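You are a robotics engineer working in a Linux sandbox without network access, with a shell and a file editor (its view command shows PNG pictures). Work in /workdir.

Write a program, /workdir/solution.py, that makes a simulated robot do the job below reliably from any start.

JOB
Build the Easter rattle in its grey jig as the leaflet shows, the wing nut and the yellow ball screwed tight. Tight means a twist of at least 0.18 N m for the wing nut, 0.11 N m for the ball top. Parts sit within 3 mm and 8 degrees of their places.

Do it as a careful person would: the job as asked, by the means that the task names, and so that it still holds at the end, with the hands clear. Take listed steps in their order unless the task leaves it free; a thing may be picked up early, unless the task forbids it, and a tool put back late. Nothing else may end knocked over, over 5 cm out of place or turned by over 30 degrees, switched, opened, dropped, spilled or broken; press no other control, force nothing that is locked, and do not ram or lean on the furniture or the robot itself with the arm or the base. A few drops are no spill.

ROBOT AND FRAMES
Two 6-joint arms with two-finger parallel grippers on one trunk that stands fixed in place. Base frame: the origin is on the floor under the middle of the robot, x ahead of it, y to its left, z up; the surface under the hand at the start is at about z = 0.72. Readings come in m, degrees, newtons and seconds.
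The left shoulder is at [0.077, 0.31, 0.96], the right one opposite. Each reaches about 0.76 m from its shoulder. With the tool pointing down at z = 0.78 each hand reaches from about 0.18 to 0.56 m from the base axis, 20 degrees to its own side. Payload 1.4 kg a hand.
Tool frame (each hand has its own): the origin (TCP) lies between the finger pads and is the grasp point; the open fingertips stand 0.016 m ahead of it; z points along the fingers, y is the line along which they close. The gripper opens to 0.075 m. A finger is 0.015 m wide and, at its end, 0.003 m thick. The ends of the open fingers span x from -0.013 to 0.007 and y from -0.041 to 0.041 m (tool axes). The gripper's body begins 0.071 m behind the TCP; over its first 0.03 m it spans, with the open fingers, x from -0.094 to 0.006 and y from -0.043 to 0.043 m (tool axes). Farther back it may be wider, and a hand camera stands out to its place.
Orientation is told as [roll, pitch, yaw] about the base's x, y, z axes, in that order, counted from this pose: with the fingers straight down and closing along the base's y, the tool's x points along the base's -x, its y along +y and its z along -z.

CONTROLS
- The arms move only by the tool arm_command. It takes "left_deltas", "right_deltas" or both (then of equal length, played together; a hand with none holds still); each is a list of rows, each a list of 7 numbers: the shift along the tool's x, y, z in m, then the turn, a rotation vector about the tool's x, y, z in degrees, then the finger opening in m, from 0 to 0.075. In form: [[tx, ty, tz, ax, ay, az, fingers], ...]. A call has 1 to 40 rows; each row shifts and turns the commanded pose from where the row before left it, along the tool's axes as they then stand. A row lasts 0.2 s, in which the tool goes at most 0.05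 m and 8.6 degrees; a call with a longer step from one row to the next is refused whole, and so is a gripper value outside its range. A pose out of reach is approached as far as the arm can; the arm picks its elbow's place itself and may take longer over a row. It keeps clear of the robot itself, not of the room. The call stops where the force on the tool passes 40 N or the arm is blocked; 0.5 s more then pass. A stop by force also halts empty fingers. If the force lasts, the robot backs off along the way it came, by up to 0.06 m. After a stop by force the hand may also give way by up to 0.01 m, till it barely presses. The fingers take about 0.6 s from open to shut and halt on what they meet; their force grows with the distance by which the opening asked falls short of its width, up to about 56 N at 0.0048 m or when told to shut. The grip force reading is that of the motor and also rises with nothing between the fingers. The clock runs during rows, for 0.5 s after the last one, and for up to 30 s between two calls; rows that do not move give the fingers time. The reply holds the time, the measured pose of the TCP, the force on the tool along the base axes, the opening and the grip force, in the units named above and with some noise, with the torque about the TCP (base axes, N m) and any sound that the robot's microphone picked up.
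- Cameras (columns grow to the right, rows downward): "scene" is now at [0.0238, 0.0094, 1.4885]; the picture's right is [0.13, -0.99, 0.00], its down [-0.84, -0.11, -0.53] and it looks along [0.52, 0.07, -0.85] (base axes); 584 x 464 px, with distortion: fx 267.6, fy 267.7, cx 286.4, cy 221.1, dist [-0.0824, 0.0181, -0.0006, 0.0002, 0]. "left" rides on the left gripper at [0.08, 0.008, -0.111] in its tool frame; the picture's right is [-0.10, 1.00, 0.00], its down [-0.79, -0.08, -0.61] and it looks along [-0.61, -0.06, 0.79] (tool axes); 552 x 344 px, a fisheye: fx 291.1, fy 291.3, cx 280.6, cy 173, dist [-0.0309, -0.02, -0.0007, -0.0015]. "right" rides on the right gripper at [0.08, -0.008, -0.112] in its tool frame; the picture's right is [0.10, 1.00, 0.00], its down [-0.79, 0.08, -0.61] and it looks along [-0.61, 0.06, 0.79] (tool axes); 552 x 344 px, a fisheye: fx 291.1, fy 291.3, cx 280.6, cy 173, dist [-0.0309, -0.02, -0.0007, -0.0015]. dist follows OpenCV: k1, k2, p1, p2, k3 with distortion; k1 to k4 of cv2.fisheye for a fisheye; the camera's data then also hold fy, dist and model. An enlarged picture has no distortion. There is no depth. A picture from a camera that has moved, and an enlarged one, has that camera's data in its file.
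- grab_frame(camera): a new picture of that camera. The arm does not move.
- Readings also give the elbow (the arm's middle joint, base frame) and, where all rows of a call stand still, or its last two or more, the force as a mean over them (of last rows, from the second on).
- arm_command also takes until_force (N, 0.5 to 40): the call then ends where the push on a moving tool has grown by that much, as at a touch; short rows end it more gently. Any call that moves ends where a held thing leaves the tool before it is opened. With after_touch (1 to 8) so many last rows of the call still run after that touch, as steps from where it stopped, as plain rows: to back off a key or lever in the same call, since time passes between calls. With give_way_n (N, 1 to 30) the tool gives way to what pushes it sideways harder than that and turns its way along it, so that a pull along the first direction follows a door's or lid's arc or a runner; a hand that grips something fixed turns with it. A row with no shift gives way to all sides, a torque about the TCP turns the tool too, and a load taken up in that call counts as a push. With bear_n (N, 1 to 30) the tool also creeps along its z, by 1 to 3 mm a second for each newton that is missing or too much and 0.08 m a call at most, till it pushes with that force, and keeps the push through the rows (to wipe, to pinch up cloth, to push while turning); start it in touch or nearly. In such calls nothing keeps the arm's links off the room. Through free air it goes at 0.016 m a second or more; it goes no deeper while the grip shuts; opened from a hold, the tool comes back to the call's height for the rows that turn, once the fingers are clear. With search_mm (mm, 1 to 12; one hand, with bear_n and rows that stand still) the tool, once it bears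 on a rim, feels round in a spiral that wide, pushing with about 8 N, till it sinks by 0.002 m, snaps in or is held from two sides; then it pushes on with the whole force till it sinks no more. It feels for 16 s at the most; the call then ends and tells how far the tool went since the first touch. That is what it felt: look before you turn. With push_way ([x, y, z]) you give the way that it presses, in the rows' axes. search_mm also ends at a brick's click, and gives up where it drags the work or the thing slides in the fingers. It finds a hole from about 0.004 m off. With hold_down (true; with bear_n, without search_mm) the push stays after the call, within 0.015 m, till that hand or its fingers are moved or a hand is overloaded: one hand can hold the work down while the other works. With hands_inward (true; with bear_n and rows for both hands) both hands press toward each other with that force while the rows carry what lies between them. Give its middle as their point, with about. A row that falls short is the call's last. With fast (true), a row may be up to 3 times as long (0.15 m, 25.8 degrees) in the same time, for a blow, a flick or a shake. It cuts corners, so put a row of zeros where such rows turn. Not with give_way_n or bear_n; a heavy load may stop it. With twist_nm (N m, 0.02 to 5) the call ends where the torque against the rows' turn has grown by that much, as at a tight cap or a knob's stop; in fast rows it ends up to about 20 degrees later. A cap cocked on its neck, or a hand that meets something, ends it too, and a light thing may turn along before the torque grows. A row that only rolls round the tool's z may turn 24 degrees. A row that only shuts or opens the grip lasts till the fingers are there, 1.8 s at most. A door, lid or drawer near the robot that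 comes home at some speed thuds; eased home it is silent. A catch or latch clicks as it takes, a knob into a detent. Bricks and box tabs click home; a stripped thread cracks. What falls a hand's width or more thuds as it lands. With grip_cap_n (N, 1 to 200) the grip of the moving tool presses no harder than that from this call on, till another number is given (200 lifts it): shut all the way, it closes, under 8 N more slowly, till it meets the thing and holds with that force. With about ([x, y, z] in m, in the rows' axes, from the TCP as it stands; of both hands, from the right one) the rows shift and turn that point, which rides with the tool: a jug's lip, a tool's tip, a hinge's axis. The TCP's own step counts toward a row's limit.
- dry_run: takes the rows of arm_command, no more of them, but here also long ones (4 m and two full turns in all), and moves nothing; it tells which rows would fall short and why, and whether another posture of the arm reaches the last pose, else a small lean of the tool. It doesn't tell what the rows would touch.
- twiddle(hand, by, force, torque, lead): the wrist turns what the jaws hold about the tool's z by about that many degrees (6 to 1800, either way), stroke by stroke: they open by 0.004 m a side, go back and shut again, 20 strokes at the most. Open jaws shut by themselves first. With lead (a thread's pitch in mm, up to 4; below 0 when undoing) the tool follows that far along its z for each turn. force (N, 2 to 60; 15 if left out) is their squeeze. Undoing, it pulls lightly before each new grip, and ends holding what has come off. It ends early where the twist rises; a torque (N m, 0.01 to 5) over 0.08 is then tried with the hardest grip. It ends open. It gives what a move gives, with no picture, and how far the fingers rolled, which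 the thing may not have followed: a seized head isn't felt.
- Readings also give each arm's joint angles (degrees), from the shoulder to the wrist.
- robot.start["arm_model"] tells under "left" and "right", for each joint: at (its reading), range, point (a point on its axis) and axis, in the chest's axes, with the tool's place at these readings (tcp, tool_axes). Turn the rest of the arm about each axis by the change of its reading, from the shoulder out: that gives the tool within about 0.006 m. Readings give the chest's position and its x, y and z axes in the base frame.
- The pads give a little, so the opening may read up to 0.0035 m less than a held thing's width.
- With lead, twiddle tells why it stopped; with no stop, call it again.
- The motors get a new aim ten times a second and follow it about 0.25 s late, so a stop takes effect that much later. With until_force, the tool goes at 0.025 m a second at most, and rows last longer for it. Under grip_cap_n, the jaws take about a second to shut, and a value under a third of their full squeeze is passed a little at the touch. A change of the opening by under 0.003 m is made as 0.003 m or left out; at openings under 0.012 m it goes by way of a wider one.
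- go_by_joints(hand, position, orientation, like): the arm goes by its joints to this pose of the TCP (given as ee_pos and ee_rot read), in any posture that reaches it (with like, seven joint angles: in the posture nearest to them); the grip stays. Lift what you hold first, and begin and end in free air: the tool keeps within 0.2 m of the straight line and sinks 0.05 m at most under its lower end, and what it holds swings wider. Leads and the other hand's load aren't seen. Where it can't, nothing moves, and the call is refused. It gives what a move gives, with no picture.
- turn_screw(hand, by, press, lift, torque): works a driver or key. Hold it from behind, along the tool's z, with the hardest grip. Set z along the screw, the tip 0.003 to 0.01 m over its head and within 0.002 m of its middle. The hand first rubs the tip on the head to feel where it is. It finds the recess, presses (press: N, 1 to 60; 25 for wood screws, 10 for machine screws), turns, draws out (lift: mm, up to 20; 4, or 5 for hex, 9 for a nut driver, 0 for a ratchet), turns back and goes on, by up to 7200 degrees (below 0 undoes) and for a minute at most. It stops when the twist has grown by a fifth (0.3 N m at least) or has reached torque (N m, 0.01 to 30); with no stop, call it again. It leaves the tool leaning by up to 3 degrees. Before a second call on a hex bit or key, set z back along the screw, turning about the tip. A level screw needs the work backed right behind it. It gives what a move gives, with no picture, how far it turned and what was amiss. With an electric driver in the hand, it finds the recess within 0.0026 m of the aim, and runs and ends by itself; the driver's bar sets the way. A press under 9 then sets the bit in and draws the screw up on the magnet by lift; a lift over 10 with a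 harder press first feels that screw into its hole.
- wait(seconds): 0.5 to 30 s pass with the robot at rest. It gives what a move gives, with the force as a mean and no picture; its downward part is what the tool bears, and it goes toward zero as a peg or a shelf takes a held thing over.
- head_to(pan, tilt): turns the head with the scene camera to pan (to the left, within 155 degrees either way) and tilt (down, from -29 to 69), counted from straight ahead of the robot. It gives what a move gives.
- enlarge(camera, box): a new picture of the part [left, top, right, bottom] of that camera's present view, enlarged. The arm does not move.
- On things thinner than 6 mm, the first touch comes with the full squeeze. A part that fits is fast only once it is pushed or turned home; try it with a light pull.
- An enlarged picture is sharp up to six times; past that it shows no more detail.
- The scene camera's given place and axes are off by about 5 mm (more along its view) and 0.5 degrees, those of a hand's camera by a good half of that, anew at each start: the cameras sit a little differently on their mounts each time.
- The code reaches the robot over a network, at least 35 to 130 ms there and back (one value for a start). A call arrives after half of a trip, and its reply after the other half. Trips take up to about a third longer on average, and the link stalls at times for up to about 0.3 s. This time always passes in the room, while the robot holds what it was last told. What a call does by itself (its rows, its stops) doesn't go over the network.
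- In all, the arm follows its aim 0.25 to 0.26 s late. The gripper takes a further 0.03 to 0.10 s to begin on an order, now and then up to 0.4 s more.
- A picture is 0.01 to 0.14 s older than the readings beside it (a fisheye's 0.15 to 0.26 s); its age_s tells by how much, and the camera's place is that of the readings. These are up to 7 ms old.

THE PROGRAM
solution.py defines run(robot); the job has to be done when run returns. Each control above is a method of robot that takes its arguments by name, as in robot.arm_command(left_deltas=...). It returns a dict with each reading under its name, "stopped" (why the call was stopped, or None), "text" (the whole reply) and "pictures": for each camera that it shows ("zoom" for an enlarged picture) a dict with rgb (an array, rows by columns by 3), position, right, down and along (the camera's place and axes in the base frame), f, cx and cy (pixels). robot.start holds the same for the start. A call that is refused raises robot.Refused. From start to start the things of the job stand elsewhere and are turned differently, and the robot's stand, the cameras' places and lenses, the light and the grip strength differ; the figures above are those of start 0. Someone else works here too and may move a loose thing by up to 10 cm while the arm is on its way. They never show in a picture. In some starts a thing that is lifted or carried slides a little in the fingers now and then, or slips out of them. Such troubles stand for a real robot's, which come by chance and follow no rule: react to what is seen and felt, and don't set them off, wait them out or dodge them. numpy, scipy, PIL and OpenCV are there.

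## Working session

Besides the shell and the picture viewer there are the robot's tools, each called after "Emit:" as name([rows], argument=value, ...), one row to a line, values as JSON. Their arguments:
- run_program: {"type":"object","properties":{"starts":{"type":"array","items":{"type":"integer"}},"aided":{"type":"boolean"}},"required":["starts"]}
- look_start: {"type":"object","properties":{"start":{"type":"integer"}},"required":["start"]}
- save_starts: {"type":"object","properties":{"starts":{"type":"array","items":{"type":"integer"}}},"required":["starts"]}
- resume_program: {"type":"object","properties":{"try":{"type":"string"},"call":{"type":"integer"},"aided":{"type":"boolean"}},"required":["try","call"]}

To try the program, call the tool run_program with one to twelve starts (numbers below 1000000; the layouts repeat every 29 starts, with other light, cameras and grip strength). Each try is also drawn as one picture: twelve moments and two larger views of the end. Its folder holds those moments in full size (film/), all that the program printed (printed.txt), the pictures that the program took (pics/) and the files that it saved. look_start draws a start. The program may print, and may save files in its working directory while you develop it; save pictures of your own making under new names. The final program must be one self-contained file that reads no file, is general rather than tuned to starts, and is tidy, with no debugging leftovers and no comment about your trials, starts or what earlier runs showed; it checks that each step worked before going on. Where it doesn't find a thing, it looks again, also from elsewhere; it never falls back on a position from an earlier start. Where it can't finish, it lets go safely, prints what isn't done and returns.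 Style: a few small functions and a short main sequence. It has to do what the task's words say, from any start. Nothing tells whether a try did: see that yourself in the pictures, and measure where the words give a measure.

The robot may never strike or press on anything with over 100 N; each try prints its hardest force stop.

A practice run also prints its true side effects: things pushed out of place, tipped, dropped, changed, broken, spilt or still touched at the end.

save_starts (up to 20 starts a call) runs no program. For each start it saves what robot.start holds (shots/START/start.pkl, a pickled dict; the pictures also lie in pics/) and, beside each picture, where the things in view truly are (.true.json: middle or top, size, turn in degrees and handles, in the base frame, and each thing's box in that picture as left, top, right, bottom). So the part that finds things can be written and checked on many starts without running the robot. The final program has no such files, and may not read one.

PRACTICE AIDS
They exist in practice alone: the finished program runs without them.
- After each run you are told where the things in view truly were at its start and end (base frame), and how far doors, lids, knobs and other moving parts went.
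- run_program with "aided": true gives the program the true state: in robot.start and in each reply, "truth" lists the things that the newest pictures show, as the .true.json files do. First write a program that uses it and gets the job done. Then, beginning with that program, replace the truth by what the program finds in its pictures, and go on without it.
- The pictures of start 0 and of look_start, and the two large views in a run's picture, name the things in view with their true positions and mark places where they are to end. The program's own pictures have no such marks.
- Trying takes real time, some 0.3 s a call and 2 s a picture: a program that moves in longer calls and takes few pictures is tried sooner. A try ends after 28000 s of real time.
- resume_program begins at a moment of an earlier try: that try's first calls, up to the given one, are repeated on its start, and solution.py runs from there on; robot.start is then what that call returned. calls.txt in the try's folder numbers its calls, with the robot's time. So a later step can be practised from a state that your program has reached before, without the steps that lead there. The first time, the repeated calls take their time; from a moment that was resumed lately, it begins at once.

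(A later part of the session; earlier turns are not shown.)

```bash
cd /workdir; cat src/a_geometry.py
```

```text
"""Build the Easter rattle in its jig with two arms.

Every part has an edge model. The head camera finds the parts, the hand cameras
measure them and the arms' own errors, and a planner picks a grasp that reaches
both the part and its place, by way of the table where one grasp cannot.
"""
import contextlib
import functools
import itertools

import cv2
import numpy as np
from scipy.linalg import block_diag
from scipy.spatial.transform import Rotation

TABLE = 0.72
inv, norm = np.linalg.inv, np.linalg.norm


class Trouble(Exception):
    """A step did not work."""


# ---------------------------------------------------------------- poses

def rot(v):
    return Rotation.from_rotvec(np.array(v, float)).as_matrix()


def rotvec(R):
    return Rotation.from_matrix(np.array(R)).as_rotvec()


def rx(degrees):
    return rot(np.multiply.outer(np.radians(degrees), [1, 0, 0]))


def ry(degrees):
    return rot(np.multiply.outer(np.radians(degrees), [0, 1, 0]))


def rz(degrees):
    return rot(np.multiply.outer(np.radians(degrees), [0, 0, 1]))


def pose(p=(0, 0, 0), R=np.eye(3)):
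    T = np.zeros(np.broadcast_shapes(np.shape(p)[:-1], R.shape[:-2]) + (4, 4))
    T[..., :3, :3], T[..., :3, 3], T[..., 3, 3] = R, p, 1
    return T


def up(height):
    return pose([0, 0, height])


def apply(T, points):
    return np.asarray(points) @ T[:3, :3].T + T[:3, 3]


def yaw(T):
    return np.degrees(np.arctan2(T[1, 0], T[0, 0]))


def dot(a, b):
    return (a * b).sum(-1)


def unit(v):
    return v / np.maximum(norm(v, axis=-1, keepdims=True), 1e-12)


def twist(T):
    return np.r_[T[:3, 3], rotvec(T[:3, :3])]


def untwist(d):
    return pose(d[:3], rot(d[3:]))


def adjoint(T):
    """Carries a small shift and turn from the frame T into the frame that T is given in."""
    R = T[:3, :3]
    return np.block([[R, np.cross(T[:3, 3], R.T).T], [np.zeros((3, 3)), R]])


def doubt(mm, degrees):
    """The covariance of a pose with these standard errors."""
    return np.diag(np.r_[np.broadcast_to(mm, 3) / 1000, np.radians(np.broadcast_to(degrees, 3))] ** 2)


# ---------------------------------------------------------------- shapes (drawn in mm)

SIDEWAYS = np.array([[0, 0, 1], [1, 0, 0], [0, 1, 0]], float)
FACING = rx(90)


def circle(r, x=0, y=0, n=24):
    a = np.arange(n) * 2 * np.pi / n
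    return np.c_[x + r * np.cos(a), y + r * np.sin(a)]


def oblong(x0, x1, y0, y1, r=0):
    if not r:
        return np.array([[x1, y1], [x0, y1], [x0, y0], [x1, y0]], float)
    arcs = circle(r, n=16)[np.add.outer(4 * np.arange(4), np.arange(5)) % 16]
    return (oblong(x0 + r, x1 - r, y0 + r, y1 - r)[:, None] + arcs).reshape(-1, 2)


def square(width, r=0):
    return oblong(-width / 2, width / 2, -width / 2, width / 2, r)


def loft(levels, hole=False, R=np.eye(3), rounding=0):
    """Edges, triangles and triangle signs of a body through (outline, height) levels."""
    a = np.array([np.c_[xy, np.full(len(xy), z)] for xy, z in levels]) @ R.T / 1000
    b = np.roll(a, -1, 1)
    sign = -1 if hole else 1
    side = sign * unit(np.cross(b[1:] - a[:-1], a[1:] - b[:-1]))
    cap = np.tile(R[:, 2], (1, a.shape[1], 1))
    faces = np.concatenate([-cap, side, cap])
    edges = np.concatenate([np.stack([a, b, faces[:-1], faces[1:], (faces[:-1] + faces[1:]) * rounding / 1000], 2),
                            np.stack([a[:-1], a[1:], np.roll(side, 1, 1), side, 0 * side], 2)])
    tris = [np.stack([a[:-1], b[:-1], b[1:], side], 2), np.stack([a[:-1], b[1:], a[1:], side], 2)]
    signs = [np.ones(2 * side[..., 0].size)]
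    for k, normal in ((0, -cap[0]), (-1, cap[0])):
        mid = np.tile(a[k].mean(0), (a.shape[1], 1))
        tris.append(np.stack([mid, a[k], b[k], normal], 1))
        signs.append(sign * np.sign(np.cross(a[k] - mid, b[k] - mid) @ R[:, 2]))
    return edges.reshape(-1, 5, 3), np.concatenate([t.reshape(-1, 4, 3) for t in tris]), np.concatenate(signs)


def prism(xy, z0, z1, **more):
    return loft([(xy, z0), (xy, z1)], **more)


def turned(profile, x=0, y=0, n=24):
    return loft([(circle(r, x, y, n), z) for r, z in profile])


def bore(r, x, y, depth):
    return prism(circle(r, x, y), 0, depth, hole=True)


def decal(xy, z):
    """A painted outline on an upward face."""
    edges = prism(xy, z - 1, z)[0][len(xy):2 * len(xy)]
    edges[:, 2] = 0
    return edges, np.zeros((0, 4, 3)), np.zeros(0)


class Shape:
    """Edges are (start, end, normal, normal, way from the axis of their rounding), triangles (three corners, normal)."""

    def __init__(self, *lofts, creases=True):
        self.edges, self.tris, self.signs = (np.concatenate(x) for x in zip(*lofts))
        self.sharp = creases & ((self.edges[:, 2] * self.edges[:, 3]).sum(1) < 0.8)
        self.corners = self.edges[:, 0]
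        self.middle = (self.corners.min(0) + self.corners.max(0)) / 2
        self.size, self.length = norm(np.ptp(self.corners, axis=0)), np.ptp(self.corners[:, 0])

    def placed(self, T):
        """Edges, triangles and signs in another frame."""
        edges, tris = self.edges @ T[:3, :3].T, self.tris @ T[:3, :3].T
        edges[:, :2] += T[:3, 3]
        tris[:, :3] += T[:3, 3]
        return edges, tris, self.signs

    @functools.lru_cache(None)
    def cloud(self, gap):
        """Points all over the surface, about a gap apart."""
        points = []
        for tri in self.tris[self.signs > 0, :3]:
            n = int(norm(tri - np.roll(tri, 1, 0), axis=1).max() / gap * 1.5) + 1
            i, j = np.triu_indices(n + 1)
            points.append(np.c_[i, j - i, n - j] @ tri / n)
        return thin(np.concatenate(points), gap)


def thin(points, gap):
    """One point of each cell of a grid; the outermost is kept."""
    points = points[np.argsort(-norm(points - points.mean(0), axis=1))]
    return points[np.unique(np.floor(points / gap) @ [1, 1e4, 1e8], return_index=True)[1]]


def part_shapes():
    pillar = [[28.85, 7.6], [28.85, 85.9], [20.6, 85.9], [20.6, 80.3]]
    rails = [[65, 0], [65, 14], [53.5, 14], [53.5, 5]]
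    pillar, rails = (np.r_[half, np.multiply(half[::-1], [-1, 1])] for half in (pillar, rails))
    wing = [[6.7, 2.2], [14.9, 6.7], [16, 8.1], [16.6, 14.5], [16.1, 16.7], [13.4, 18], [10.2, 18], [8.5, 16.8], [5.1, 9]]
    tooth = np.array([[12.76, -2.5], [21.9, -1.92], [21.9, 1.92], [12.76, 2.5]])
    rim = oblong(120, 180, -20, 20, 3)
    slotted = np.vstack([rim[:10], [[120, 2], [148.15, 2], [148.15, -2], [120, -2]], rim[10:]])
    cheek = prism(oblong(-20, 180, -20, 20, 6), 0, 8, rounding=0.45)
    return dict(
        jig=Shape(prism(oblong(-54.9, 206.4, -40, 40), 0, 7.6), prism(square(55.65), 7.6, 45.65),
                  prism(square(23.4), 7.6, 45.65, hole=True), prism(pillar, 136.4, 166.4, R=SIDEWAYS)),
        rack=Shape(prism(oblong(-110, 110, -45, 45), 0, 30)),
        rest=Shape(prism(rails, -75, 75, R=FACING)),
        handle=Shape(prism(square(22, 3.15), 0, 72, rounding=1), prism(circle(7.5), 72, 80.3),
                     loft([(square(10.05), 80.3), (square(10.05), 104.3), (square(8.1), 105.4)]),
                     turned([(4.5, 105.4), (4.5, 113.4), (3.45, 114.4)]), turned([(2.9, 114.4), (2.9, 124), (2, 125.5)])),
        plain=Shape(cheek, bore(8.15, 0, 0, 8), turned([(2.93, 8), (2.93, 52.8), (2, 54.1)], 166, 0, 16),
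                    *[turned([(2.96, 8), (2.96, 21), (1.85, 22.2)], 134, y, 16) for y in (-11.6, 11.6)]),
        cog=Shape(prism(np.vstack([tooth @ R[:2, :2].T for R in rz(np.arange(22.5, 360, 45))]), 0, 24),
                  prism(square(10.5), 0, 24, hole=True)),
        block=Shape(prism(slotted, 0, 25.5, rounding=0.3), *[bore(3.65, x, y, 25.5) for x, y in ((134, 11.6), (134, -11.6), (166, 0))]),
        reed=Shape(prism(oblong(-65, 65, -1.5, 1.5), 0, 24, rounding=0.15)),
        painted=Shape(cheek, bore(5.2, 0, 0, 8), bore(3.85, 166, 0, 8), *[decal(circle(4.6, x), 8) for x in (43.6, 87.6, 131.9)],
                      decal(oblong(-17.9, 177.9, -17.15, 17.15, 5.9), 8), decal(oblong(-16.7, 176.7, -15.85, 15.85, 4.55), 8)),
        nut=Shape(turned([(7.5, 0), (6, 9.1)]), bore(3.3, 0, 0, 9.1),
                  *[prism(wing, -1.65, 1.65, R=rz(a) @ FACING, rounding=0.3) for a in (0, 180)]),
        ball=Shape(turned([(11, 0), (15, 7), (14.85, 19.9), (8.4, 27.5)]), creases=False))


SHAPES = part_shapes()


@functools.lru_cache(None)
def fingers(width_mm):
    """Both fingers in the tool's frame: (z, far edge, thickness) from the palm to the tips."""
    levels = [(-61, -95.4, 25.5), (-54.7, -95.4, 24.5), (-49, -74, 23.5), (-38, -53.4, 19),
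              (-20, -36.9, 11.4), (-10.1, -28.5, 7.5), (14.5, -6.2, 3.2), (16, -4.2, 2.9)]
    return Shape(*[loft([(oblong(far, 6.8 + (16 - z) / 250,
                                 *sorted(side * (width_mm / 2 + np.array([(10 - z) / 21.4, thick])))), z)
                         for z, far, thick in levels]) for side in (-1, 1)], creases=False)


PALM = Shape(prism(oblong(-90, 7, -45, 45), -88, -61), turned([(30, -205), (30, -88)], -44, n=12),
             prism(oblong(-20, 80, -12, 12), -122, -110), prism(oblong(-17, 8, -20, 20), -161, -136, R=ry(-37.7)))
FOREARM_SHAPE = Shape(prism(square(70), 0, 290))


@functools.lru_cache(None)
def hand_points(width_mm):
    """Points on the hand, and for each the class of clearance it needs: least at the fingertips."""
    jaws = fingers(width_mm).cloud(0.003)
    groups = [jaws[jaws[:, 2] > -0.005], thin(jaws[(jaws[:, 2] <= -0.005) & (jaws[:, 2] > -0.04)], 0.006),
              thin(np.r_[jaws[jaws[:, 2] <= -0.04], PALM.cloud(0.006)], 0.012)]
    return np.concatenate(groups), np.repeat([0, 1, 2], [len(g) for g in groups])


# ---------------------------------------------------------------- kinematics (radians)

SIDES = dict(left=1, right=-1)
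DOWN = np.diag([-1., 1., -1.])
LIMITS = np.radians([[-140, -80, 27, -82, 8, -112], [165, 110, 165, 82, 172, 112]])
WRIST = np.array([-0.044, 0, -0.1663, 1])  # in the tool's frame
UPPER_ARM, FOREARM, ELBOW_BEND = 0.264, np.hypot(0.245, 0.06), np.arctan2(0.06, 0.245)


def joints(side, T):
    """Joint angles for tool poses; out of reach, the arm points at them with its elbow nearly straight."""
    x, z = T[..., :3, 0], T[..., :3, 2]
    wrist = T[..., :3, :] @ WRIST - [0.06, 0.3 * side, 0.96]
    out = unit(wrist * [1, 1, 0])
    across = np.cross([0, 0, 1], out)
    fifth = unit(np.cross(z, across))
    link = np.cross(across, fifth)
    r, h = dot(wrist - 0.074 * link, out) - 0.02, (wrist - 0.074 * link)[..., 2]
    elbow = np.arccos(((r * r + h * h - UPPER_ARM ** 2 - FOREARM ** 2) / (2 * UPPER_ARM * FOREARM)).clip(-1, 0.99))
    q2 = np.arctan2(r, h) - np.arctan2(FOREARM * np.sin(elbow), UPPER_ARM + FOREARM * np.cos(elbow))
    q3 = elbow + ELBOW_BEND
    return np.stack([-side * np.arctan2(out[..., 1], out[..., 0]), q2, q3,
                     np.arctan2(-fifth[..., 2], dot(fifth, out)) - q2 - q3 + np.pi,
                     np.pi / 2 + side * np.arctan2(dot(z, across), dot(z, link)),
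                     side * np.arctan2(dot(x, np.cross(z, fifth)), -dot(x, fifth))], -1)


def chain(side, q):
    """The tool's pose, and a point and the axis of each joint."""
    points = np.array([[.06, 0, -.04], [.08, 0, 0], [.08, 0, .264], [.325, 0, .324], [.325, 0, .25], [.325, 0, .25]])
    points = points + [0, 0.3 * side, 0.96]
    axes = np.array([[0, 0, -side], [0, 1, 0], [0, 1, 0], [0, 1, 0], [side, 0, 0], [0, 0, side]], float)
    T = np.eye(4)
    for k, R in enumerate(rot(axes * (q - np.radians([0, 0, 90, 90, 90, 0]))[:, None])):
        step = pose(points[k] - R @ points[k], R)
        points[k], axes[k], T = apply(T, points[k]), T[:3, :3] @ axes[k], T @ step
    return T @ pose([0.281, 0.3 * side, 1.0437], DOWN), points, axes


def slack(side, T):
    """How many degrees tool poses keep from the nearest joint limit; below zero they are out of reach."""
    q = joints(side, T)
    return np.degrees(np.minimum(q - LIMITS[0], LIMITS[1] - q).min(-1))
```

```bash
cd /workdir; cat src/b_vision.py
```

```text
# ---------------------------------------------------------------- measuring in pictures

RANDOM = np.random.default_rng(0)
LEAST_MATCH = dict(handle=0.33, plain=0.45, painted=0.52)  # of a thing's edges, for it to count as seen; else 0.4


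class Body:
    """A rigid thing or a camera with its believed pose: in the room, or riding on an arm's tool."""

    def __init__(self, shape, local, arm=None, name=''):
        self.shape, self.local, self.arm, self.name = shape, local, arm, name
        self.middle = pose(shape.middle) if shape else np.eye(4)

    @property
    def T(self):
        return self.arm.tool @ self.local if self.arm else self.local

    @property
    def centre(self):
        return self.T @ self.middle

    def correct(self, d):
        self.local = self.local @ self.middle @ untwist(d) @ inv(self.middle)

    def moved(self, d):
        twin = Body(self.shape, self.T, name=self.name)
        twin.middle = self.middle
        twin.correct(d)
        return twin

    def motion(self):
        return adjoint(self.centre)


class Belief:
    """A Kalman filter over the errors of all poses and of the arms' readings."""

    def __init__(self):
        self.P, self.rows = np.zeros((0, 0)), {}

    def enrol(self, member, cov):
        self.rows[member] = slice(len(self.P), len(self.P) + len(cov))
        self.P = block_diag(self.P, cov)

    def loosen(self, member, cov):
        self.P[self.rows[member], self.rows[member]] += cov

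    def motion(self, body):
        """How the errors move a body in the room."""
        A = np.zeros((6, len(self.P)))
        for member in (body, getattr(body, 'arm', None)):
            if member in self.rows:
                A[:, self.rows[member]] = member.motion()
        return A

    def place(self, body, T, cov, arm, like):
        """Put a body at T, in the room or on an arm. It shares the error of the body `like`, plus cov."""
        if body not in self.rows:
            self.enrol(body, cov)
        A, k = self.motion(like) - self.motion(arm), self.rows[body]
        body.arm, body.local = arm, inv(arm.tool) @ T if arm else T
        A = adjoint(inv(body.centre)) @ A
        shared = A @ self.P
        self.P[k], self.P[:, k] = shared, shared.T
        self.P[k, k] = shared @ A.T + cov

    def measure(self, view, body, others, drifts=(0,), fixed=()):
        """Learn from a body's edges in a picture. Tells whether the body was seen; None if it is hidden.

        The body may have moved by the first covariance in drifts, or by a later one if that fits clearly better.
        The edges of bodies fixed to it help to find it.
        """
        A = adjoint(inv(body.centre)) @ (self.motion(body) - self.motion(view.camera))
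        S = A @ self.P @ A.T + (doubt(0.8, 0.5) if fixed else doubt(0.12, 0.12))
        whole = body.moved(np.zeros(6))
        if fixed:
            whole.shape = Shape(*[b.shape.placed(inv(body.T) @ b.T) for b in (body, *fixed)])
        others = [b for b in others if b not in (body, *fixed)]
        if len(outline(view, whole, others)[0]) < 20:
            return None
        fits = [locate(view, whole, S + drifts[0], others)]
        fits += [locate(view, whole, S + drift, others) for drift in drifts[1:] if fits[0][0] < 0.75]
        best = np.argmax([fit[0] - 0.1 * k for k, fit in enumerate(fits)])
        score, d, information = fits[best]
        seen = score > LEAST_MATCH.get(body.name, 0.4) + 0.08 * best
        NOTE(body, fits, best, seen)
        if body in self.rows:
            self.loosen(body, drifts[best if seen else 0])
        if not seen:
            return False
        W = inv(S + drifts[best])
        gain = self.P @ A.T
        step = gain @ W @ d
        self.P = self.P - gain @ (W - W @ inv(W + information) @ W) @ gain.T
        self.P = (self.P + self.P.T) / 2
        for member, k in self.rows.items():
            member.correct(step[k])
        return True


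def gradients(rgb, blur):
    image = rgb.astype(np.float32)
    grey = image.mean(2, keepdims=True)
    gain = np.float32(140 / np.percentile(grey[::4, ::4], 75).clip(70, 200))
    image = cv2.GaussianBlur(2 * image - grey, (0, 0), blur) * gain
    return [cv2.Sobel(image, cv2.CV_32F, *order, ksize=3, scale=1 / 8) for order in ((1, 0), (0, 1))]


def shrunk(image, k):
    return cv2.resize(image, None, fx=1 / k, fy=1 / k, interpolation=cv2.INTER_AREA)


class View:
    """Enlarged pictures of one camera, stitched into one."""

    def __init__(self, pictures, camera):
        self.camera, self.f, self.maps = camera, np.mean([p['f'] for p in pictures]), {}
        corners = np.array([(np.array([(0, 0), p['rgb'].shape[1::-1]]) - (p['cx'], p['cy'])) * self.f / p['f']
                            for p in pictures])
        self.c = -corners.min((0, 1))
        self.size = np.round(corners.max((0, 1)) + self.c).astype(int)
        self.rgb = np.zeros((*self.size[::-1], 3), np.uint8)
        for p, (corner, _) in zip(pictures, corners):
            cv2.warpAffine(p['rgb'], np.c_[np.eye(2) * self.f / p['f'], corner + self.c], tuple(self.size), self.rgb,
                           cv2.INTER_CUBIC, cv2.BORDER_TRANSPARENT)
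        self.grad = gradients(self.rgb, 1.0)

    def pixels(self, X):
        P = apply(inv(self.camera.T), X)
        return self.f * P[..., :2] / np.maximum(P[..., 2:], 1e-3) + self.c

    def on_level(self, pixel, z):
        T = self.camera.T
        ray = T[:3, :3] @ np.r_[(pixel - self.c) / self.f, 1]
        return T[:3, 3] + ray * (z - T[2, 3]) / ray[2]

    def edge_maps(self, k):
        """How clearly an edge of each of eight directions shows in the picture shrunk k times."""
        if k not in self.maps:
            gx, gy = gradients(shrunk(self.rgb, k), 0.6)
            s = np.array([norm(gx * np.cos(a) + gy * np.sin(a), axis=2) for a in np.arange(8) * np.pi / 8])
            s = np.maximum(s - 1.5 * np.roll(s, 4, 0), 0)
            self.maps[k] = np.float32(s / (s + 8))
        return self.maps[k]


def hidden(eye, X, bodies):
    """Which of the points X the bodies hide from the eye."""
    out = np.zeros(len(X), bool)
    for body in bodies:
        shape, back = body.shape, inv(body.T)
        origin = apply(back, eye)
        rays = apply(back, X) - origin
        far = norm(rays, axis=1)
        near = np.flatnonzero(~out & (norm(np.cross(rays, shape.middle - origin), axis=1) < far * shape.size / 2))
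        if len(near):
            tris = shape.tris[:, :3] - origin
            depth = (tris[:, 0] * shape.tris[:, 3]).sum(1)
            front = depth < 0
            tris, rays = tris[front], np.float32(rays[near] * (1 - 0.0006 / far[near, None]))
            walls = unit(np.sign(np.linalg.det(tris))[:, None, None] * np.cross(tris, np.roll(tris, -1, 1)))
            hit = rays @ np.float32(shape.tris[front, 3].T) < np.float32(depth[front])
            for k in range(3):
                hit &= rays @ np.float32(walls[:, k].T) > 0
            out[near] = hit @ np.float32(shape.signs[front]) > 0.5
    return out


def outline(view, body, others, gap=5.0):
    """Points on a body's visible edges: their places, and their pixels and normals in the picture."""
    eye, (start, end, first, second, corner) = view.camera.T[:3, 3], body.shape.edges.swapaxes(0, 1)
    sight = apply(inv(body.T), eye) - start
    one, two = dot(sight, first)[:, None], dot(sight, second)[:, None]
    rim = (one > 0) != (two > 0)
    rounded = dot(corner, first)[:, None] * unit(np.where(rim, abs(two) * first + abs(one) * second, corner)) - corner
    ends = apply(body.T, np.stack([start + rounded, end + rounded], 1)[rim[:, 0] | body.shape.sharp & (one[:, 0] > 0)])
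    depth = apply(inv(view.camera.T), ends)[..., 2].clip(0.03)
    length = norm(np.cross(ends[:, 1] - ends[:, 0], unit(ends.mean(1) - eye)), axis=1) * view.f / depth.mean(1)
    total = np.r_[0, np.cumsum(length)]
    at = np.arange(gap / 2, total[-1], gap)
    k = np.searchsorted(total, at) - 1
    along, share = ends[k, 1] - ends[k, 0], (at - total[k]) / length[k]
    X = ends[k, 0] + along * (share / (share + (1 - share) * depth[k, 1] / depth[k, 0]))[:, None]
    uv = view.pixels(X)
    keep = np.flatnonzero(((uv > 5) & (uv < view.size - 6)).all(1))
    keep = keep[~hidden(eye, X[keep], [body, *others])]
    return X[keep], uv[keep], unit(view.pixels(X[keep] + along[keep] / 100) - uv[keep]) @ [[0, 1], [-1, 0]]


def edge_offsets(view, uv, normal, reach):
    """Offsets along the normals at which the picture shows edges, and how clear these are."""
    steps = np.arange(-reach, reach + 1, dtype=np.float32)
    gx = gy = 0
    for aside in (-1.5, 0, 1.5):
        at = np.float32((uv + aside * normal[:, ::-1] * [1, -1])[:, None] + steps[:, None] * normal[:, None])
        gx, gy = (s + cv2.remap(g, at, None, cv2.INTER_LINEAR) / 3 for s, g in zip((gx, gy), view.grad))
    nx, ny = normal[:, 0, None, None], normal[:, 1, None, None]
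    across, along = norm(gx * nx + gy * ny, axis=2), norm(gx * ny - gy * nx, axis=2)
    a, b, c = across[:, :-2], across[:, 1:-1], across[:, 2:]
    clear = np.maximum(b - 2 * along[:, 1:-1] - 1, 0) * ((b > a) & (b >= c))
    return steps[1:-1] + (0.5 * (a - c) / np.minimum(a - 2 * b + c, -1e-6)).clip(-0.5, 0.5), clear / (clear + 5)


def leverage(view, body, X, normal):
    """Pixels that each edge point goes along its normal for a shift and turn of the body."""
    P = apply(inv(view.camera.T), X)
    g = np.c_[normal, -(normal * P[:, :2]).sum(1) / P[:, 2]] * view.f / P[:, 2:]
    g = g @ view.camera.T[:3, :3].T @ body.T[:3, :3]
    return np.c_[g, np.cross(apply(inv(body.centre), X), g)]


def slide(view, body, others, reach, k):
    """Slide a body's outline over the picture shrunk k times: the best score and its shift in pixels."""
    X, uv, normal = outline(view, body, others, 3.0 * k)
    r = int(reach / k) + 1
    score = np.zeros((2 * r + 1, 2 * r + 1), np.float32)
    directions = np.round(np.arctan2(normal[:, 1], normal[:, 0]) * 8 / np.pi).astype(int) % 8
    for b, (u, v) in zip(directions, np.round((uv + 0.5) / k - 0.5).astype(int)):
        patch = view.edge_maps(k)[b, max(v - r, 0):v + r + 1, max(u - r, 0):u + r + 1]
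        top, left = max(r - v, 0), max(r - u, 0)
        score[top:top + patch.shape[0], left:left + patch.shape[1]] += patch
    v, u = np.unravel_index(score.argmax(), score.shape)
    return score.max() / (len(X) + 5), k * np.array([u - r, v - r])


def align(view, body, S, others, d, blurs):
    """Refine the body's displacement d: how well its edges of all directions match, d, and the information gained."""
    W = inv(S)
    for blur in blurs:
        moved = body.moved(d)
        X, uv, normal = outline(view, moved, others)
        if len(X) < 12:
            return 0.0, d, 0 * W
        J, step = leverage(view, moved, X, normal), np.zeros(6)
        at, clear = edge_offsets(view, uv, normal, int(2.5 * blur) + 2)
        for _ in range(5):
            near = np.exp(-0.5 * ((at - (J @ step)[:, None]) / blur) ** 2)
            p = clear * near / ((clear * near).sum(1, keepdims=True) + 0.15) / (2 * blur ** 2)
            information = J.T @ (J * p.sum(1)[:, None])
            step = np.linalg.solve(information + W, J.T @ (p * at).sum(1) - W @ d)
        d = d + step
    match = (np.minimum(2 * clear, 1) * near).max(1)
    found, expected = (np.linalg.det(normal.T * m @ normal + 3 * np.mean(m) * np.eye(2)) for m in (match, 1))
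    return np.sqrt(found / expected) - 0.003 * d @ W @ d, d, information


def locate(view, body, S, others):
    """Find a body that is off its believed pose by the covariance S, from several first guesses."""
    X, uv, normal = outline(view, body, others)
    if len(X) < 12:
        return 0.0, np.zeros(6), np.zeros((6, 6))
    J = leverage(view, body, X, normal)
    spread = np.sqrt(np.percentile((J @ S * J).sum(1), 90))
    guesses = [(np.zeros(6), (3, 2, 1.5, 1.2))]
    if spread > 2:
        k, slid = int(np.clip(np.sqrt(spread), 2, 6)), []
        pull = np.linalg.solve(J.T @ J + inv(S), J.T @ normal)
        for d in [np.zeros(6), *RANDOM.multivariate_normal(np.zeros(6), S, int(min(2 * spread, 30)))]:
            score, shift = slide(view, body.moved(d), others, 3.5 * spread, k)
            slid.append((score, d + pull @ shift))
        guesses += [(d, (1.5 * k, k, 2, 1.5, 1.2, 1.2)) for _, d in sorted(slid, key=lambda s: -s[0])[:3]]
    return max((align(view, body, S, others, *guess) for guess in guesses), key=lambda fit: fit[0])


# ---------------------------------------------------------------- finding things on the table

COLOURS = dict(  # hue, saturation and value, the table being white
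    jig=((170, .05, .2), (270, .45, .95)), rack=((14, .3, .12), (30, .8, .65)), rest=((14, .35, .08), (30, 1, .5)),
    handle=((25, .42, .25), (37, .8, 1)), plain=((28, .33, .55), (42, .68, 1.3)), cog=((12, .5, .08), (32, 1, .95)),
    block=((95, .3, .08), (155, 1, .8)), reed=((29, .3, .35), (46, .8, 1.2)), painted=((-15, .6, .4), (12, 1, 1.4)),
    nut=((32, .45, .2), (50, 1, 1.1)), ball=((36, .65, .55), (54, 1, 1.4)))
UPRIGHT = np.eye(3)
ATTITUDES = dict(  # the ways in which a thing may lie, the usual one first
    handle=[FACING, UPRIGHT], cog=[UPRIGHT, FACING], block=[UPRIGHT, FACING], reed=[UPRIGHT, FACING],
    nut=[*FACING @ rz([0, 20, -20]), UPRIGHT, rx(120)], ball=[UPRIGHT, FACING, rx(180)])


def resting(shape, R, xy, z=TABLE):
    """The pose of a thing turned by R that rests at height z with its middle over xy."""
    return pose(np.r_[xy[:2] - R[:2] @ shape.middle, z - (shape.corners @ R[2]).min()], R)


def level_doubt(T, mm, degrees):
    """The covariance, in the frame T, of errors given along the room's axes."""
    turn = block_diag(T[:3, :3], T[:3, :3])
    return turn.T @ doubt(mm, degrees) @ turn


def silhouette(view, body, k):
    """A body's silhouette in the picture shrunk k times, and where its corner lies."""
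    tris = (view.pixels(apply(body.T, body.shape.tris[body.shape.signs > 0, :3])) + 0.5) / k - 0.5
    tris = tris.clip(-view.size, 2 * view.size)
    corner = np.floor(tris.min((0, 1))).astype(int) - 4
    tris = np.int32(np.round((tris - corner) * 16))
    mask = np.zeros(tris.max((0, 1))[::-1] // 16 + 6, np.uint8)
    for tri in tris:
        cv2.fillConvexPoly(mask, tri, 1, cv2.LINE_8, 4)
    return mask, corner


def coloured(view, name, area, known):
    """The pixels over an area of the table that have a thing's colour and show no known thing."""
    free = cv2.fillConvexPoly(np.zeros(view.size[::-1], np.uint8), cv2.convexHull(np.int32(view.pixels(area))), 1)
    white = np.median(view.rgb[::4, ::4][free[::4, ::4] > 0], axis=0)
    hsv = cv2.cvtColor(cv2.GaussianBlur(view.rgb, (0, 0), 0.8) / np.float32(white), cv2.COLOR_RGB2HSV)
    hsv[..., 0] = (hsv[..., 0] + 60) % 360 - 60
    for body in known:
        mask, corner = silhouette(view, body, 1)
        free &= 1 - cv2.warpAffine(cv2.dilate(mask, np.ones((3, 3))), np.c_[np.eye(2), corner], tuple(view.size))
    return np.float32(free & cv2.inRange(hsv, *np.array(COLOURS[name], float)))


def candidates(view, name, turns, z, mask):
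    """Poses at which a thing's silhouette covers the mask, the best first, with their scores."""
    shape = SHAPES[name]
    size = 0.85 * shape.size * view.f / (view.camera.T[2, 3] - z)
    k = 2 if size < 150 else 4
    mask, size = shrunk(mask, k), int(size / k)
    dense, padded, r = cv2.GaussianBlur(mask, (0, 0), size / 6), np.pad(mask, 2 * size), size // 3
    found, peak = [], dense.max()
    for _ in range(4):
        v, u = np.unravel_index(dense.argmax(), dense.shape)
        if dense[v, u] <= 0.15 * peak:
            break
        cv2.circle(dense, (int(u), int(v)), int(0.6 * size), 0, -1)
        for R in turns:
            body = Body(shape, resting(shape, R, view.on_level(k * np.array([u, v]), z + shape.middle[2]), z), name=name)
            if np.ptp(view.pixels(apply(body.T, shape.corners)), axis=0).max() > 1.6 * k * size:
                continue
            inside, corner = silhouette(view, body, k)
            around = cv2.dilate(inside, np.ones((7, 7))) - inside
            (left, top), (rows, columns) = (corner + 2 * size - r).clip(0), np.add(inside.shape, 2 * r)
            score = cv2.matchTemplate(padded[top:top + rows, left:left + columns],
                                      np.float32(inside / inside.sum() - 0.7 * around / around.sum()), cv2.TM_CCORR)
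            shift = k * (np.array(np.unravel_index(score.argmax(), score.shape)[::-1]) - r)
            middle = body.centre[:3, 3]
            body.local[:3, 3] += view.on_level(view.pixels(middle) + shift, middle[2]) - middle
            found.append((score.max(), body))
    return sorted(found, key=lambda f: -f[0])
```

```bash
cd /workdir; cat src/c_plan.py
```

```text
# ---------------------------------------------------------------- planning grasps

WORK_AREA = np.c_[oblong(-0.46, 0.58, -0.25, 0.2), np.zeros(4)]  # in the jig's frame
SAFE_HEIGHT = TABLE + 0.17
PAD = np.array([0.0025, 0, 0.012])  # the point of the finger pads that is laid on a grip point
MAKESHIFT = 4  # the cost of a grip that is good for carrying a part, but not for fitting it


class Ground:
    """Height maps of what stands on the table, widened for each class of hand points."""
    CLEARANCES = ((2, 0.0008), (2, 0.003), (7, 0.005))  # sideways in mm, upward in m

    def __init__(self, frame, bodies, surroundings=True):
        self.back = pose([0.6, 0.5, 0]) @ inv(frame)
        height = np.zeros((1400, 900), np.float32)
        if surroundings:
            height[1160:, 300:] = 0.14
            height = np.maximum(height, np.float32(np.clip((np.arange(900) - 650) * 0.004, 0, 0.3)))
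        for body in bodies:
            i, j, z = self.cells(self.back @ body.T, body.shape.cloud(0.0012))
            np.maximum.at(height, (i, j), np.float32(z))
        self.taken = height > 0
        self.maps = np.array([cv2.dilate(height, np.ones((2 * r + 1, 2 * r + 1))) + lift for r, lift in self.CLEARANCES])

    @staticmethod
    def cells(T, points):
        x, y, z = np.moveaxis(np.float32(T[..., :3, :3]) @ np.float32(points.T) + np.float32(T[..., :3, 3:]), -2, 0)
        return np.int32(x * 1000).clip(0, 1399), np.int32(y * 1000).clip(0, 899), z

    def room(self, T, points, classes):
        """The least height to spare under points that ride with each of the poses T."""
        i, j, z = self.cells(self.back @ T, points)
        return (z - self.maps[classes, i, j]).min(-1)

    def elbow_room(self, T, points):
        """How far points that ride with the poses T keep from all things, the table's edges and the jig's shadow."""
        free = np.uint8(~self.taken)
        free[:185] = free[:, :280] = free[480:870, 500:] = 0
        return cv2.distanceTransform(free, cv2.DIST_L2, 3)[self.cells(self.back @ T, points)[:2]].min(-1) / 1000

    def admits(self, tools, widths, extra):
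        """Whether the hand is clear at each tool pose, with its jaws wider than the grip by extra (mm)."""
        clear = np.zeros(len(tools), bool)
        for width in np.unique(widths):
            for k in np.array_split(np.flatnonzero(widths == width), len(tools) // 500 + 1):
                clear[k] = self.room(tools[k], *hand_points(min(width + extra, 75))) > 0
        return clear


def grip_points(name):
    """Where to grip a part: (a point in mm, a turn that takes x to the direction of closing, cost)."""
    faces = [((x, 0, z), rz(90), abs(x - 80) / 40 + max(z - 4, 0) / 5) for x in range(20, 160, 15) for z in (4, 5.7, 7.2)]
    all_round, teeth = rz(np.arange(0, 180, 15)), rz(np.arange(22.5, 180, 45))
    slanting = lambda x, turns: [((x, 0, 17), R @ ry(slant), MAKESHIFT + 2) for R in turns for slant in (-25, 25)]
    return dict(
        handle=[((0, 0, z), R, cost) for z, cost in ((36, 1), (50, 0), (58, 0.2), (92, 1.5)) for R in rz([0, 90])],
        plain=faces + [((166, 0, 36), R, MAKESHIFT) for R in all_round],
        cog=[((0, 0, z), R, z / 20) for z in (10, 15, 19) for R in teeth] + slanting(0, teeth),
        block=[((x, 0, z), rz(90), abs(x - 150) / 20 + z / 20) for x in (138, 150, 162) for z in (12, 18)]
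        + [((150, 0, z), rz(0), 2 + z / 20) for z in (12, 18)] + slanting(150, rz([0, 90])),
        reed=[((x, 0, z), rz(90), abs(x) / 30 + z / 20) for x in (-45, -30, -15, 0, 15) for z in (12, 17)],
        painted=faces,
        nut=[((0, 0, 12), rz(0), 0), ((0, 0, 10), rz(0), 0.2), ((0, 0, 8), rz(90), 1)]
        + [((0, y, 11), rz(a), MAKESHIFT) for y in (-4.2, 4.2) for a in (-5, 5)]
        + [((0, 0, 8), ry(a), MAKESHIFT + 2 * abs(np.sin(np.radians(2 * a)))) for a in range(15, 180, 15)]
        + [((0, y, 8), ry(a) @ rz(slant), MAKESHIFT + 2 + abs(a - 90) / 30)
           for a in range(0, 180, 15) for slant in (-25, 25) for y in (-6, 6)],
        ball=[((0, 0, z), R, z / 10 - 1.1) for z in (11, 16) for R in all_round] + slanting(0, all_round))[name]


@functools.lru_cache(None)
def grasps(name):
    """All tool poses in a part's frame that grip it, with their widths in mm and their costs."""
    tools, widths, costs = [], [], []
    for point, turn, cost in grip_points(name):
        frame = pose(np.divide(point, 1000), turn)
        near = apply(inv(frame), SHAPES[name].cloud(0.001))
        span = near[norm(near[:, 1:], axis=1) < (0.012 if cost > MAKESHIFT else 0.005), 0]
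        middle, width = apply(frame, [(span.min() + span.max()) / 2, 0, 0]), round(np.ptp(span) * 1000)
        R = np.concatenate([turn @ rz(-90) @ ry(np.arange(0, 360, 5)) @ flip for flip in rz([0, 180])])
        clear = [T for T in pose(middle - R @ PAD, R) if clear_of_itself(name, T, width)]
        tools, widths, costs = tools + clear, widths + [width] * len(clear), costs + [cost] * len(clear)
    return np.array(tools), np.array(widths), np.array(costs, float)


def clear_of_itself(name, tool, width):
    """Whether a grasp keeps the hand off the rest of the part."""
    x, y, z = apply(inv(tool), SHAPES[name].cloud(0.002)).T * 1000
    in_palm = (z < -55) & (x < 13) & (x > -102) & (abs(y) < 50)
    in_finger = (abs(y) > width / 2 + 2.5) & (abs(y) < width / 2 + 30) & (z < 17) & (x < 8) & (x > z - 23)
    return not (in_palm | in_finger | (norm([x - 87, y, z + 120], axis=0) < 30)).any()


def strain(side, tools):
    """A cost for tool poses that lean far, look level or near a joint limit; infinite out of reach or at the trunk."""
    spare = slack(side, tools)
    lean = np.degrees(np.arccos(-tools[..., 2, 2].clip(-1, 1)))
    backward = np.degrees(np.arcsin(tools[..., 2, 0].clip(0, 1)))
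    sight = np.degrees(np.arcsin(tools[..., 2, :3] @ [0.53, 0, -0.84]))
    cost = ((lean - 15) / 30) ** 2 + backward / 20 + np.maximum(20 - sight, 0) / 8
    cost += np.maximum(20 - spare, 0) ** 2 / 80 + np.maximum(8 - spare, 0)
    x, y, z = np.moveaxis(tools[..., :3, :] @ WRIST, -1, 0)
    return np.where((spare > 0) & (lean < 97) & ((x > 0.21) | (abs(y) > 0.17) | (z > 0.93)), cost, np.inf)


def grasp_costs(side, name, poses, ground, among=None):
    """The cost of each grasp for holding a part at all these poses; the first is where the jaws work."""
    tools, widths, _ = grasps(name)
    cost = np.full(len(tools), np.inf)
    k = np.flatnonzero((poses[0] @ tools)[:, 2, 2] < -0.17) if among is None else among
    cost[k] = np.max([strain(side, T @ tools[k]) for T in poses], axis=0)
    checks = [(poses[0], 6, np.inf), (poses[0], 1, np.inf), *[(T, 16, np.inf) for T in poses[2:]], (poses[0], 12, 1.5)]
    for T, extra, penalty in checks:
        k = np.flatnonzero(np.isfinite(cost))
        cost[k[~ground.admits(T @ tools[k], widths[k], extra)]] += penalty
    return cost


def stopovers(name, jig, ground):
    """Free poses on the table at which a part can be set down, and their costs."""
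    shape, count = SHAPES[name], 8000
    turns = [*rx([0, 10, 20, 30]), *ATTITUDES[name][:3]] if name == 'nut' else [UPRIGHT, *ATTITUDES.get(name, [])[:2]]
    turn = RANDOM.integers(len(turns), size=count)
    rests = np.array([resting(shape, R, np.zeros(2), 0) for R in turns])
    places = RANDOM.uniform([-0.4, -0.21, 0], [0.54, 0.1, 0], (count, 3))
    spots = jig @ pose(places, rz(RANDOM.uniform(0, 360, count))) @ rests[turn]
    room = ground.elbow_room(spots, thin(shape.cloud(0.002), 0.012))
    keep = np.flatnonzero(room > 0.012)[:1500]
    return spots[keep], 3 * np.exp(-room[keep] / 0.03) + 2 * np.arccos(spots[keep, 2, 2].clip(-1, 1))


def best_stopover(name, jig, ground, fetch, deliver):
    """The cheapest (cost, side, grasp, pose) for setting a part down between a grasp of fetch and one of deliver."""
    tools, widths, _ = grasps(name)
    spots, total = stopovers(name, jig, ground)
    bare, ups = Ground(jig, [], surroundings=False), (inv(jig) @ spots)[:, 2].round(4)

    def options(costs):
        """For each spot the best cost, side and grasp."""
        best = np.tile([np.inf, 0, 0], (len(spots), 1))
        for upward, (side, cost) in itertools.product(np.unique(ups, axis=0), costs.items()):
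            rows, k = np.flatnonzero((ups == upward).all(1)), np.flatnonzero(np.isfinite(cost))
            k = k[(spots[rows[0]] @ tools[k])[:, 2, 2] < -0.17]
            k = k[bare.admits(spots[rows[0]] @ tools[k], widths[k], 12)]
            k = k[np.argsort(cost[k] + 2 * RANDOM.random(len(k)))[:25]]
            if len(k):
                at = spots[rows, None] @ tools[k]
                sums = cost[k] + np.maximum(strain(side, at), strain(side, up(0.04) @ at))
                found = np.c_[sums.min(1), np.full(len(rows), side), k[sums.argmin(1)]]
                best[rows] = np.where(found[:, :1] < best[rows, :1], found, best[rows])
        return best

    first, second = options(fetch), options(deliver)
    total = total + first[:, 0] + np.minimum(second[:, 0], 30)
    for n in np.argsort(total)[:np.isfinite(total).sum()]:
        k = np.int32([first[n, 2], second[n, 2]] if np.isfinite(second[n, 0]) else [first[n, 2]])
        if ground.admits(spots[n] @ tools[k], widths[k], 14).all():
            return total[n], int(first[n, 1]), k[0], spots[n]
    return np.inf, 0, 0, None
```

```bash
cd /workdir; cat src/d_arm.py
```

```text
# ---------------------------------------------------------------- the arms

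def tool_reading(reply, name):
    return pose(reply[name + '_ee_pos'], Rotation.from_euler('xyz', reply[name + '_ee_rot'], True).as_matrix() @ DOWN)


def camera_pose(picture):
    return pose(picture['position'], rot(rotvec(np.c_[picture['right'], picture['down'], picture['along']])))


def enlarged(robot, name, camera, points):
    """An enlarged picture of the part of a camera's view that holds these points."""
    lens, P = camera.lens, apply(inv(camera.T), points)
    off_axis = np.arctan2(norm(P[:, :2], axis=1), P[:, 2])[:, None]
    r = off_axis if lens['model'] == 'fisheye' else np.tan(off_axis.clip(0, 1))
    uv = lens['f'] * unit(P[:, :2]) * r * (1 + lens['dist'][0] * r ** 2 + lens['dist'][1] * r ** 4) + (lens['cx'], lens['cy'])
    size = np.array(lens['rgb'].shape[1::-1])
    lo = uv.min(0).clip(0, size - 60)
    hi = uv.max(0).clip(lo + 60, size)
    return robot.enlarge(camera=name, box=[int(v) for v in (*lo, *hi)])['pictures']['zoom']


def rows_along(aim, poses, opening, stride=0.04):
    """Rows, rounded as the robot rounds them, that lead from the aim through the poses; and the aim at their end."""
    rows = []
    for T in poses:
        d = twist(inv(aim) @ T)
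        count = max(int(np.ceil(max(norm(d[:3]) / stride, np.degrees(norm(d[3:])) / 8.2))), 1)
        for left in range(count, 0, -1):
            d = twist(inv(aim) @ T) / left
            shift, turn = d[:3].round(4), np.degrees(d[3:]).round(2)
            rows.append([*shift.tolist(), *turn.tolist(), opening])
            aim = aim @ pose(shift, rot(np.radians(turn)))
    return rows, aim


class Arm:
    """An arm: `aim` is the commanded pose, `read` the reading, and `tool` the believed true pose.

    Its errors are six joint offsets, six joints' give under gravity, and a shift and turn of its base.
    """

    def __init__(self, robot, name, belief):
        self.robot, self.name, self.side, self.belief = robot, name, SIDES[name], belief
        self.errors, self.opening = np.zeros(16), 0.075
        self.held = self.grasp = self.source = None
        self.reply = robot.start
        self.mount = inv(tool_reading(robot.start, name)) @ camera_pose(robot.start['pictures'][name])
        self.camera = Body(None, self.mount, self)
        self.camera.lens = robot.start['pictures'][name]
        belief.enrol(self.camera, doubt(3.5, 0.3))
        belief.enrol(self, self.first_doubt())
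        self.aim = self.read = tool_reading(robot.start, name)
        self.correct(0)

    def first_doubt(self):
        """The joints may be off by degrees, yet over the table the fingertips are off by millimetres only."""
        information = np.diag(np.r_[np.radians([1, 1, 1.3, 2, 2, 2, 0.01, 0.2, 0.3, 0.8, 0.8, 0.8]), [0.003] * 3, 0.005] ** -2)
        for x, y in ((0.35, 0), (0.35, 0.4), (0.52, 0.2)):
            self.read = pose([x, y * self.side, 0.8], ry(-25) @ DOWN)
            self.correct(0)
            shift = (adjoint(pose(-self.read[:3, 3])) @ self.motion())[:3]
            information += shift.T @ shift / 0.01 ** 2
        return inv(information)

    @property
    def width(self):
        return self.reply[self.name + '_width']

    @property
    def torque(self):
        return self.reply[self.name + '_wrist_torque'][2]

    @property
    def jaws(self):
        return Body(fingers(round(self.width * 1000, 1)), np.eye(4), self, 'fingers')

    @property
    def blinds(self):
        """What of the arm may stand between a camera and the work."""
        ends = apply(self.base, self.points[2:4])
        along = unit(ends[1] - ends[0])
        forearm = pose(ends[0], np.c_[self.axes[3], np.cross(along, self.axes[3]), along])
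        return [Body(PALM, self.tool), Body(FOREARM_SHAPE, forearm)]

    @property
    def base(self):
        return pose(self.errors[12:15], rot([0, 0, self.errors[15]]))

    def loads(self, q):
        """The torque of the arm's weight on each joint."""
        T, points, axes = chain(self.side, q)
        places = [points[1], points[1:3].mean(0), points[2:4].mean(0), points[3], points[5], apply(T, [-0.03, 0, -0.1])]
        weights = np.outer([0, 1.4, 1.0, 0.4, 0.4, 0.8], [0, 0, -9.81])
        return np.array([np.cross(places[j:] - points[j], weights[j:]).sum(0) @ axes[j] for j in range(6)])

    def correct(self, d):
        self.errors = self.errors + d
        q = joints(self.side, self.read)
        self.load = self.loads(q)
        T, self.points, self.axes = chain(self.side, q + self.errors[:6] + self.errors[6:12] * self.load)
        self.tool = self.base @ T @ inv(chain(self.side, q)[0]) @ self.read

    def motion(self):
        turns = np.c_[np.cross(self.points, self.axes), self.axes].T
        return np.c_[turns, turns * self.load, np.eye(6)[:, [0, 1, 2, 5]]]

    def reading_at(self, T):
        """What the arm will read when its tool truly is at T."""
        q = joints(self.side, inv(self.base) @ T)
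        return chain(self.side, q - self.errors[:6] - self.errors[6:12] * self.loads(q))[0]

    def distrust(self, amount):
        self.belief.loosen(self, amount * np.diag(np.r_[np.radians([0.1] * 3 + [0.2] * 3), np.zeros(10)] ** 2))

    def note(self, read):
        """Take a new reading; the farther the arm went, the less its errors are known."""
        d = twist(inv(self.read) @ read)
        self.distrust(min(norm(d[:3]) / 0.15 + norm(d[3:]), 1.5) + 0.03)
        self.read = read
        self.correct(0)

    def send(self, aims, stride=0.04):
        """Lead the aim through poses. Where the robot stops or falls short, it aims at where it has got to."""
        rows, aim = rows_along(self.aim, aims, self.opening, stride)
        rows.append([0] * 6 + [self.opening])
        for k in range(0, len(rows), 40):
            self.reply = self.robot.arm_command(**{self.name + '_deltas': rows[k:k + 40]})
            self.note(tool_reading(self.reply, self.name))
            if self.reply['stopped'] or 'out of reach' in self.reply['text']:
                aim = self.read
                break
        self.aim = aim
        if self.reply['stopped']:
            raise Trouble(f"the {self.name} arm was stopped: {self.reply['stopped']}")

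    def follow(self, poses, stride=0.04):
        self.send([self.reading_at(T) for T in poses], stride)

    def go(self, T, stride=0.02):
        """Go in a straight line."""
        d = twist(inv(self.tool) @ T)
        count = int(norm(d[:3]) / 0.02) + 1
        self.follow([self.tool @ untwist(d * k / count) for k in range(1, count + 1)], stride)

    def settle(self, T, within=0.001):
        """Work off what the joints' friction has left of the way to T, unless something bears the hand."""
        lead = np.zeros(3)
        for _ in range(4):
            error = (T - self.tool)[:3, 3]
            if self.reply[self.name + '_ft_force'][2] > 4:
                error[2] = 0
            if norm(error) < within:
                break
            lead = (lead + 0.7 * error).clip(-0.007, 0.007)
            self.follow([pose(lead) @ T])

    def relax(self):
        """Stop pushing sideways."""
        self.follow([up(-0.001) @ self.tool])

    def set_jaws(self, opening):
        self.opening = float(np.clip(opening, 0, 0.075))
        self.send([])

    def riders(self):
        """Points on the hand and on what it holds, in the tool's frame."""
        points = thin(hand_points(75)[0], 0.015)
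        return np.r_[points, apply(self.held.local, thin(self.held.shape.cloud(0.002), 0.008))] if self.held else points

    def above(self, T, points):
        """T, raised toward the safe height as far as the arm reaches."""
        need = max(SAFE_HEIGHT - apply(T, points)[:, 2].min(), 0)
        raised = pose(np.outer(np.linspace(0, need, 12), [0, 0, 1])) @ T
        return raised[max(np.cumprod(slack(self.side, raised) > -3).sum() - 1, 0)]

    def travel(self, T, ground):
        """Rise, swing over everything on the table, and come down to T."""
        points = self.riders()
        start, end = self.above(self.tool, points), self.above(T, points)
        a, b = joints(self.side, start), joints(self.side, end)
        share = np.linspace(0, 1, int(np.degrees(abs(b - a).max()) / 6) + 3)
        for tuck in np.radians([0, 15, 30, 45]):
            path = []
            for q in a + np.outer(share, b - a) + np.outer(np.sin(np.pi * share), [0, -0.6, 1, -0.4, 0, 0]) * tuck:
                while apply(chain(self.side, q)[0], points)[:, 2].min() < SAFE_HEIGHT - 0.001:
                    q[1] -= 0.02
                path.append(chain(self.side, q)[0])
            if ground.room(np.array(path), points, 2).min() > 0.01:
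                break
        self.go(start)
        self.follow([*path[:1] * 2, *path, *path[-1:], end])
        lag = twist(inv(self.read) @ self.aim)
        if norm(lag[:3]) > 0.008 or norm(lag[3:]) > 0.03:
            self.aim = self.read
        self.go(T)

    def park(self, pan, ground):
        """Leave the work area and the head camera's view."""
        R = rz(55 * self.side + pan / 2)
        T = pose([0.06, 0.3 * self.side, 0.97] + 0.25 * R[:, 0], R @ DOWN)
        if norm((self.tool - T)[:3, 3]) > 0.04:
            self.travel(T, ground)

    def view(self, points):
        """The hand camera's view of some points. A high force reading tells that a joint may still be sliding."""
        if norm(self.reply[self.name + '_ft_force']) > 5:
            self.send([])
        picture = enlarged(self.robot, self.name, self.camera, points)
        self.note(camera_pose(picture) @ inv(self.mount))
        return View([picture], self.camera)
```

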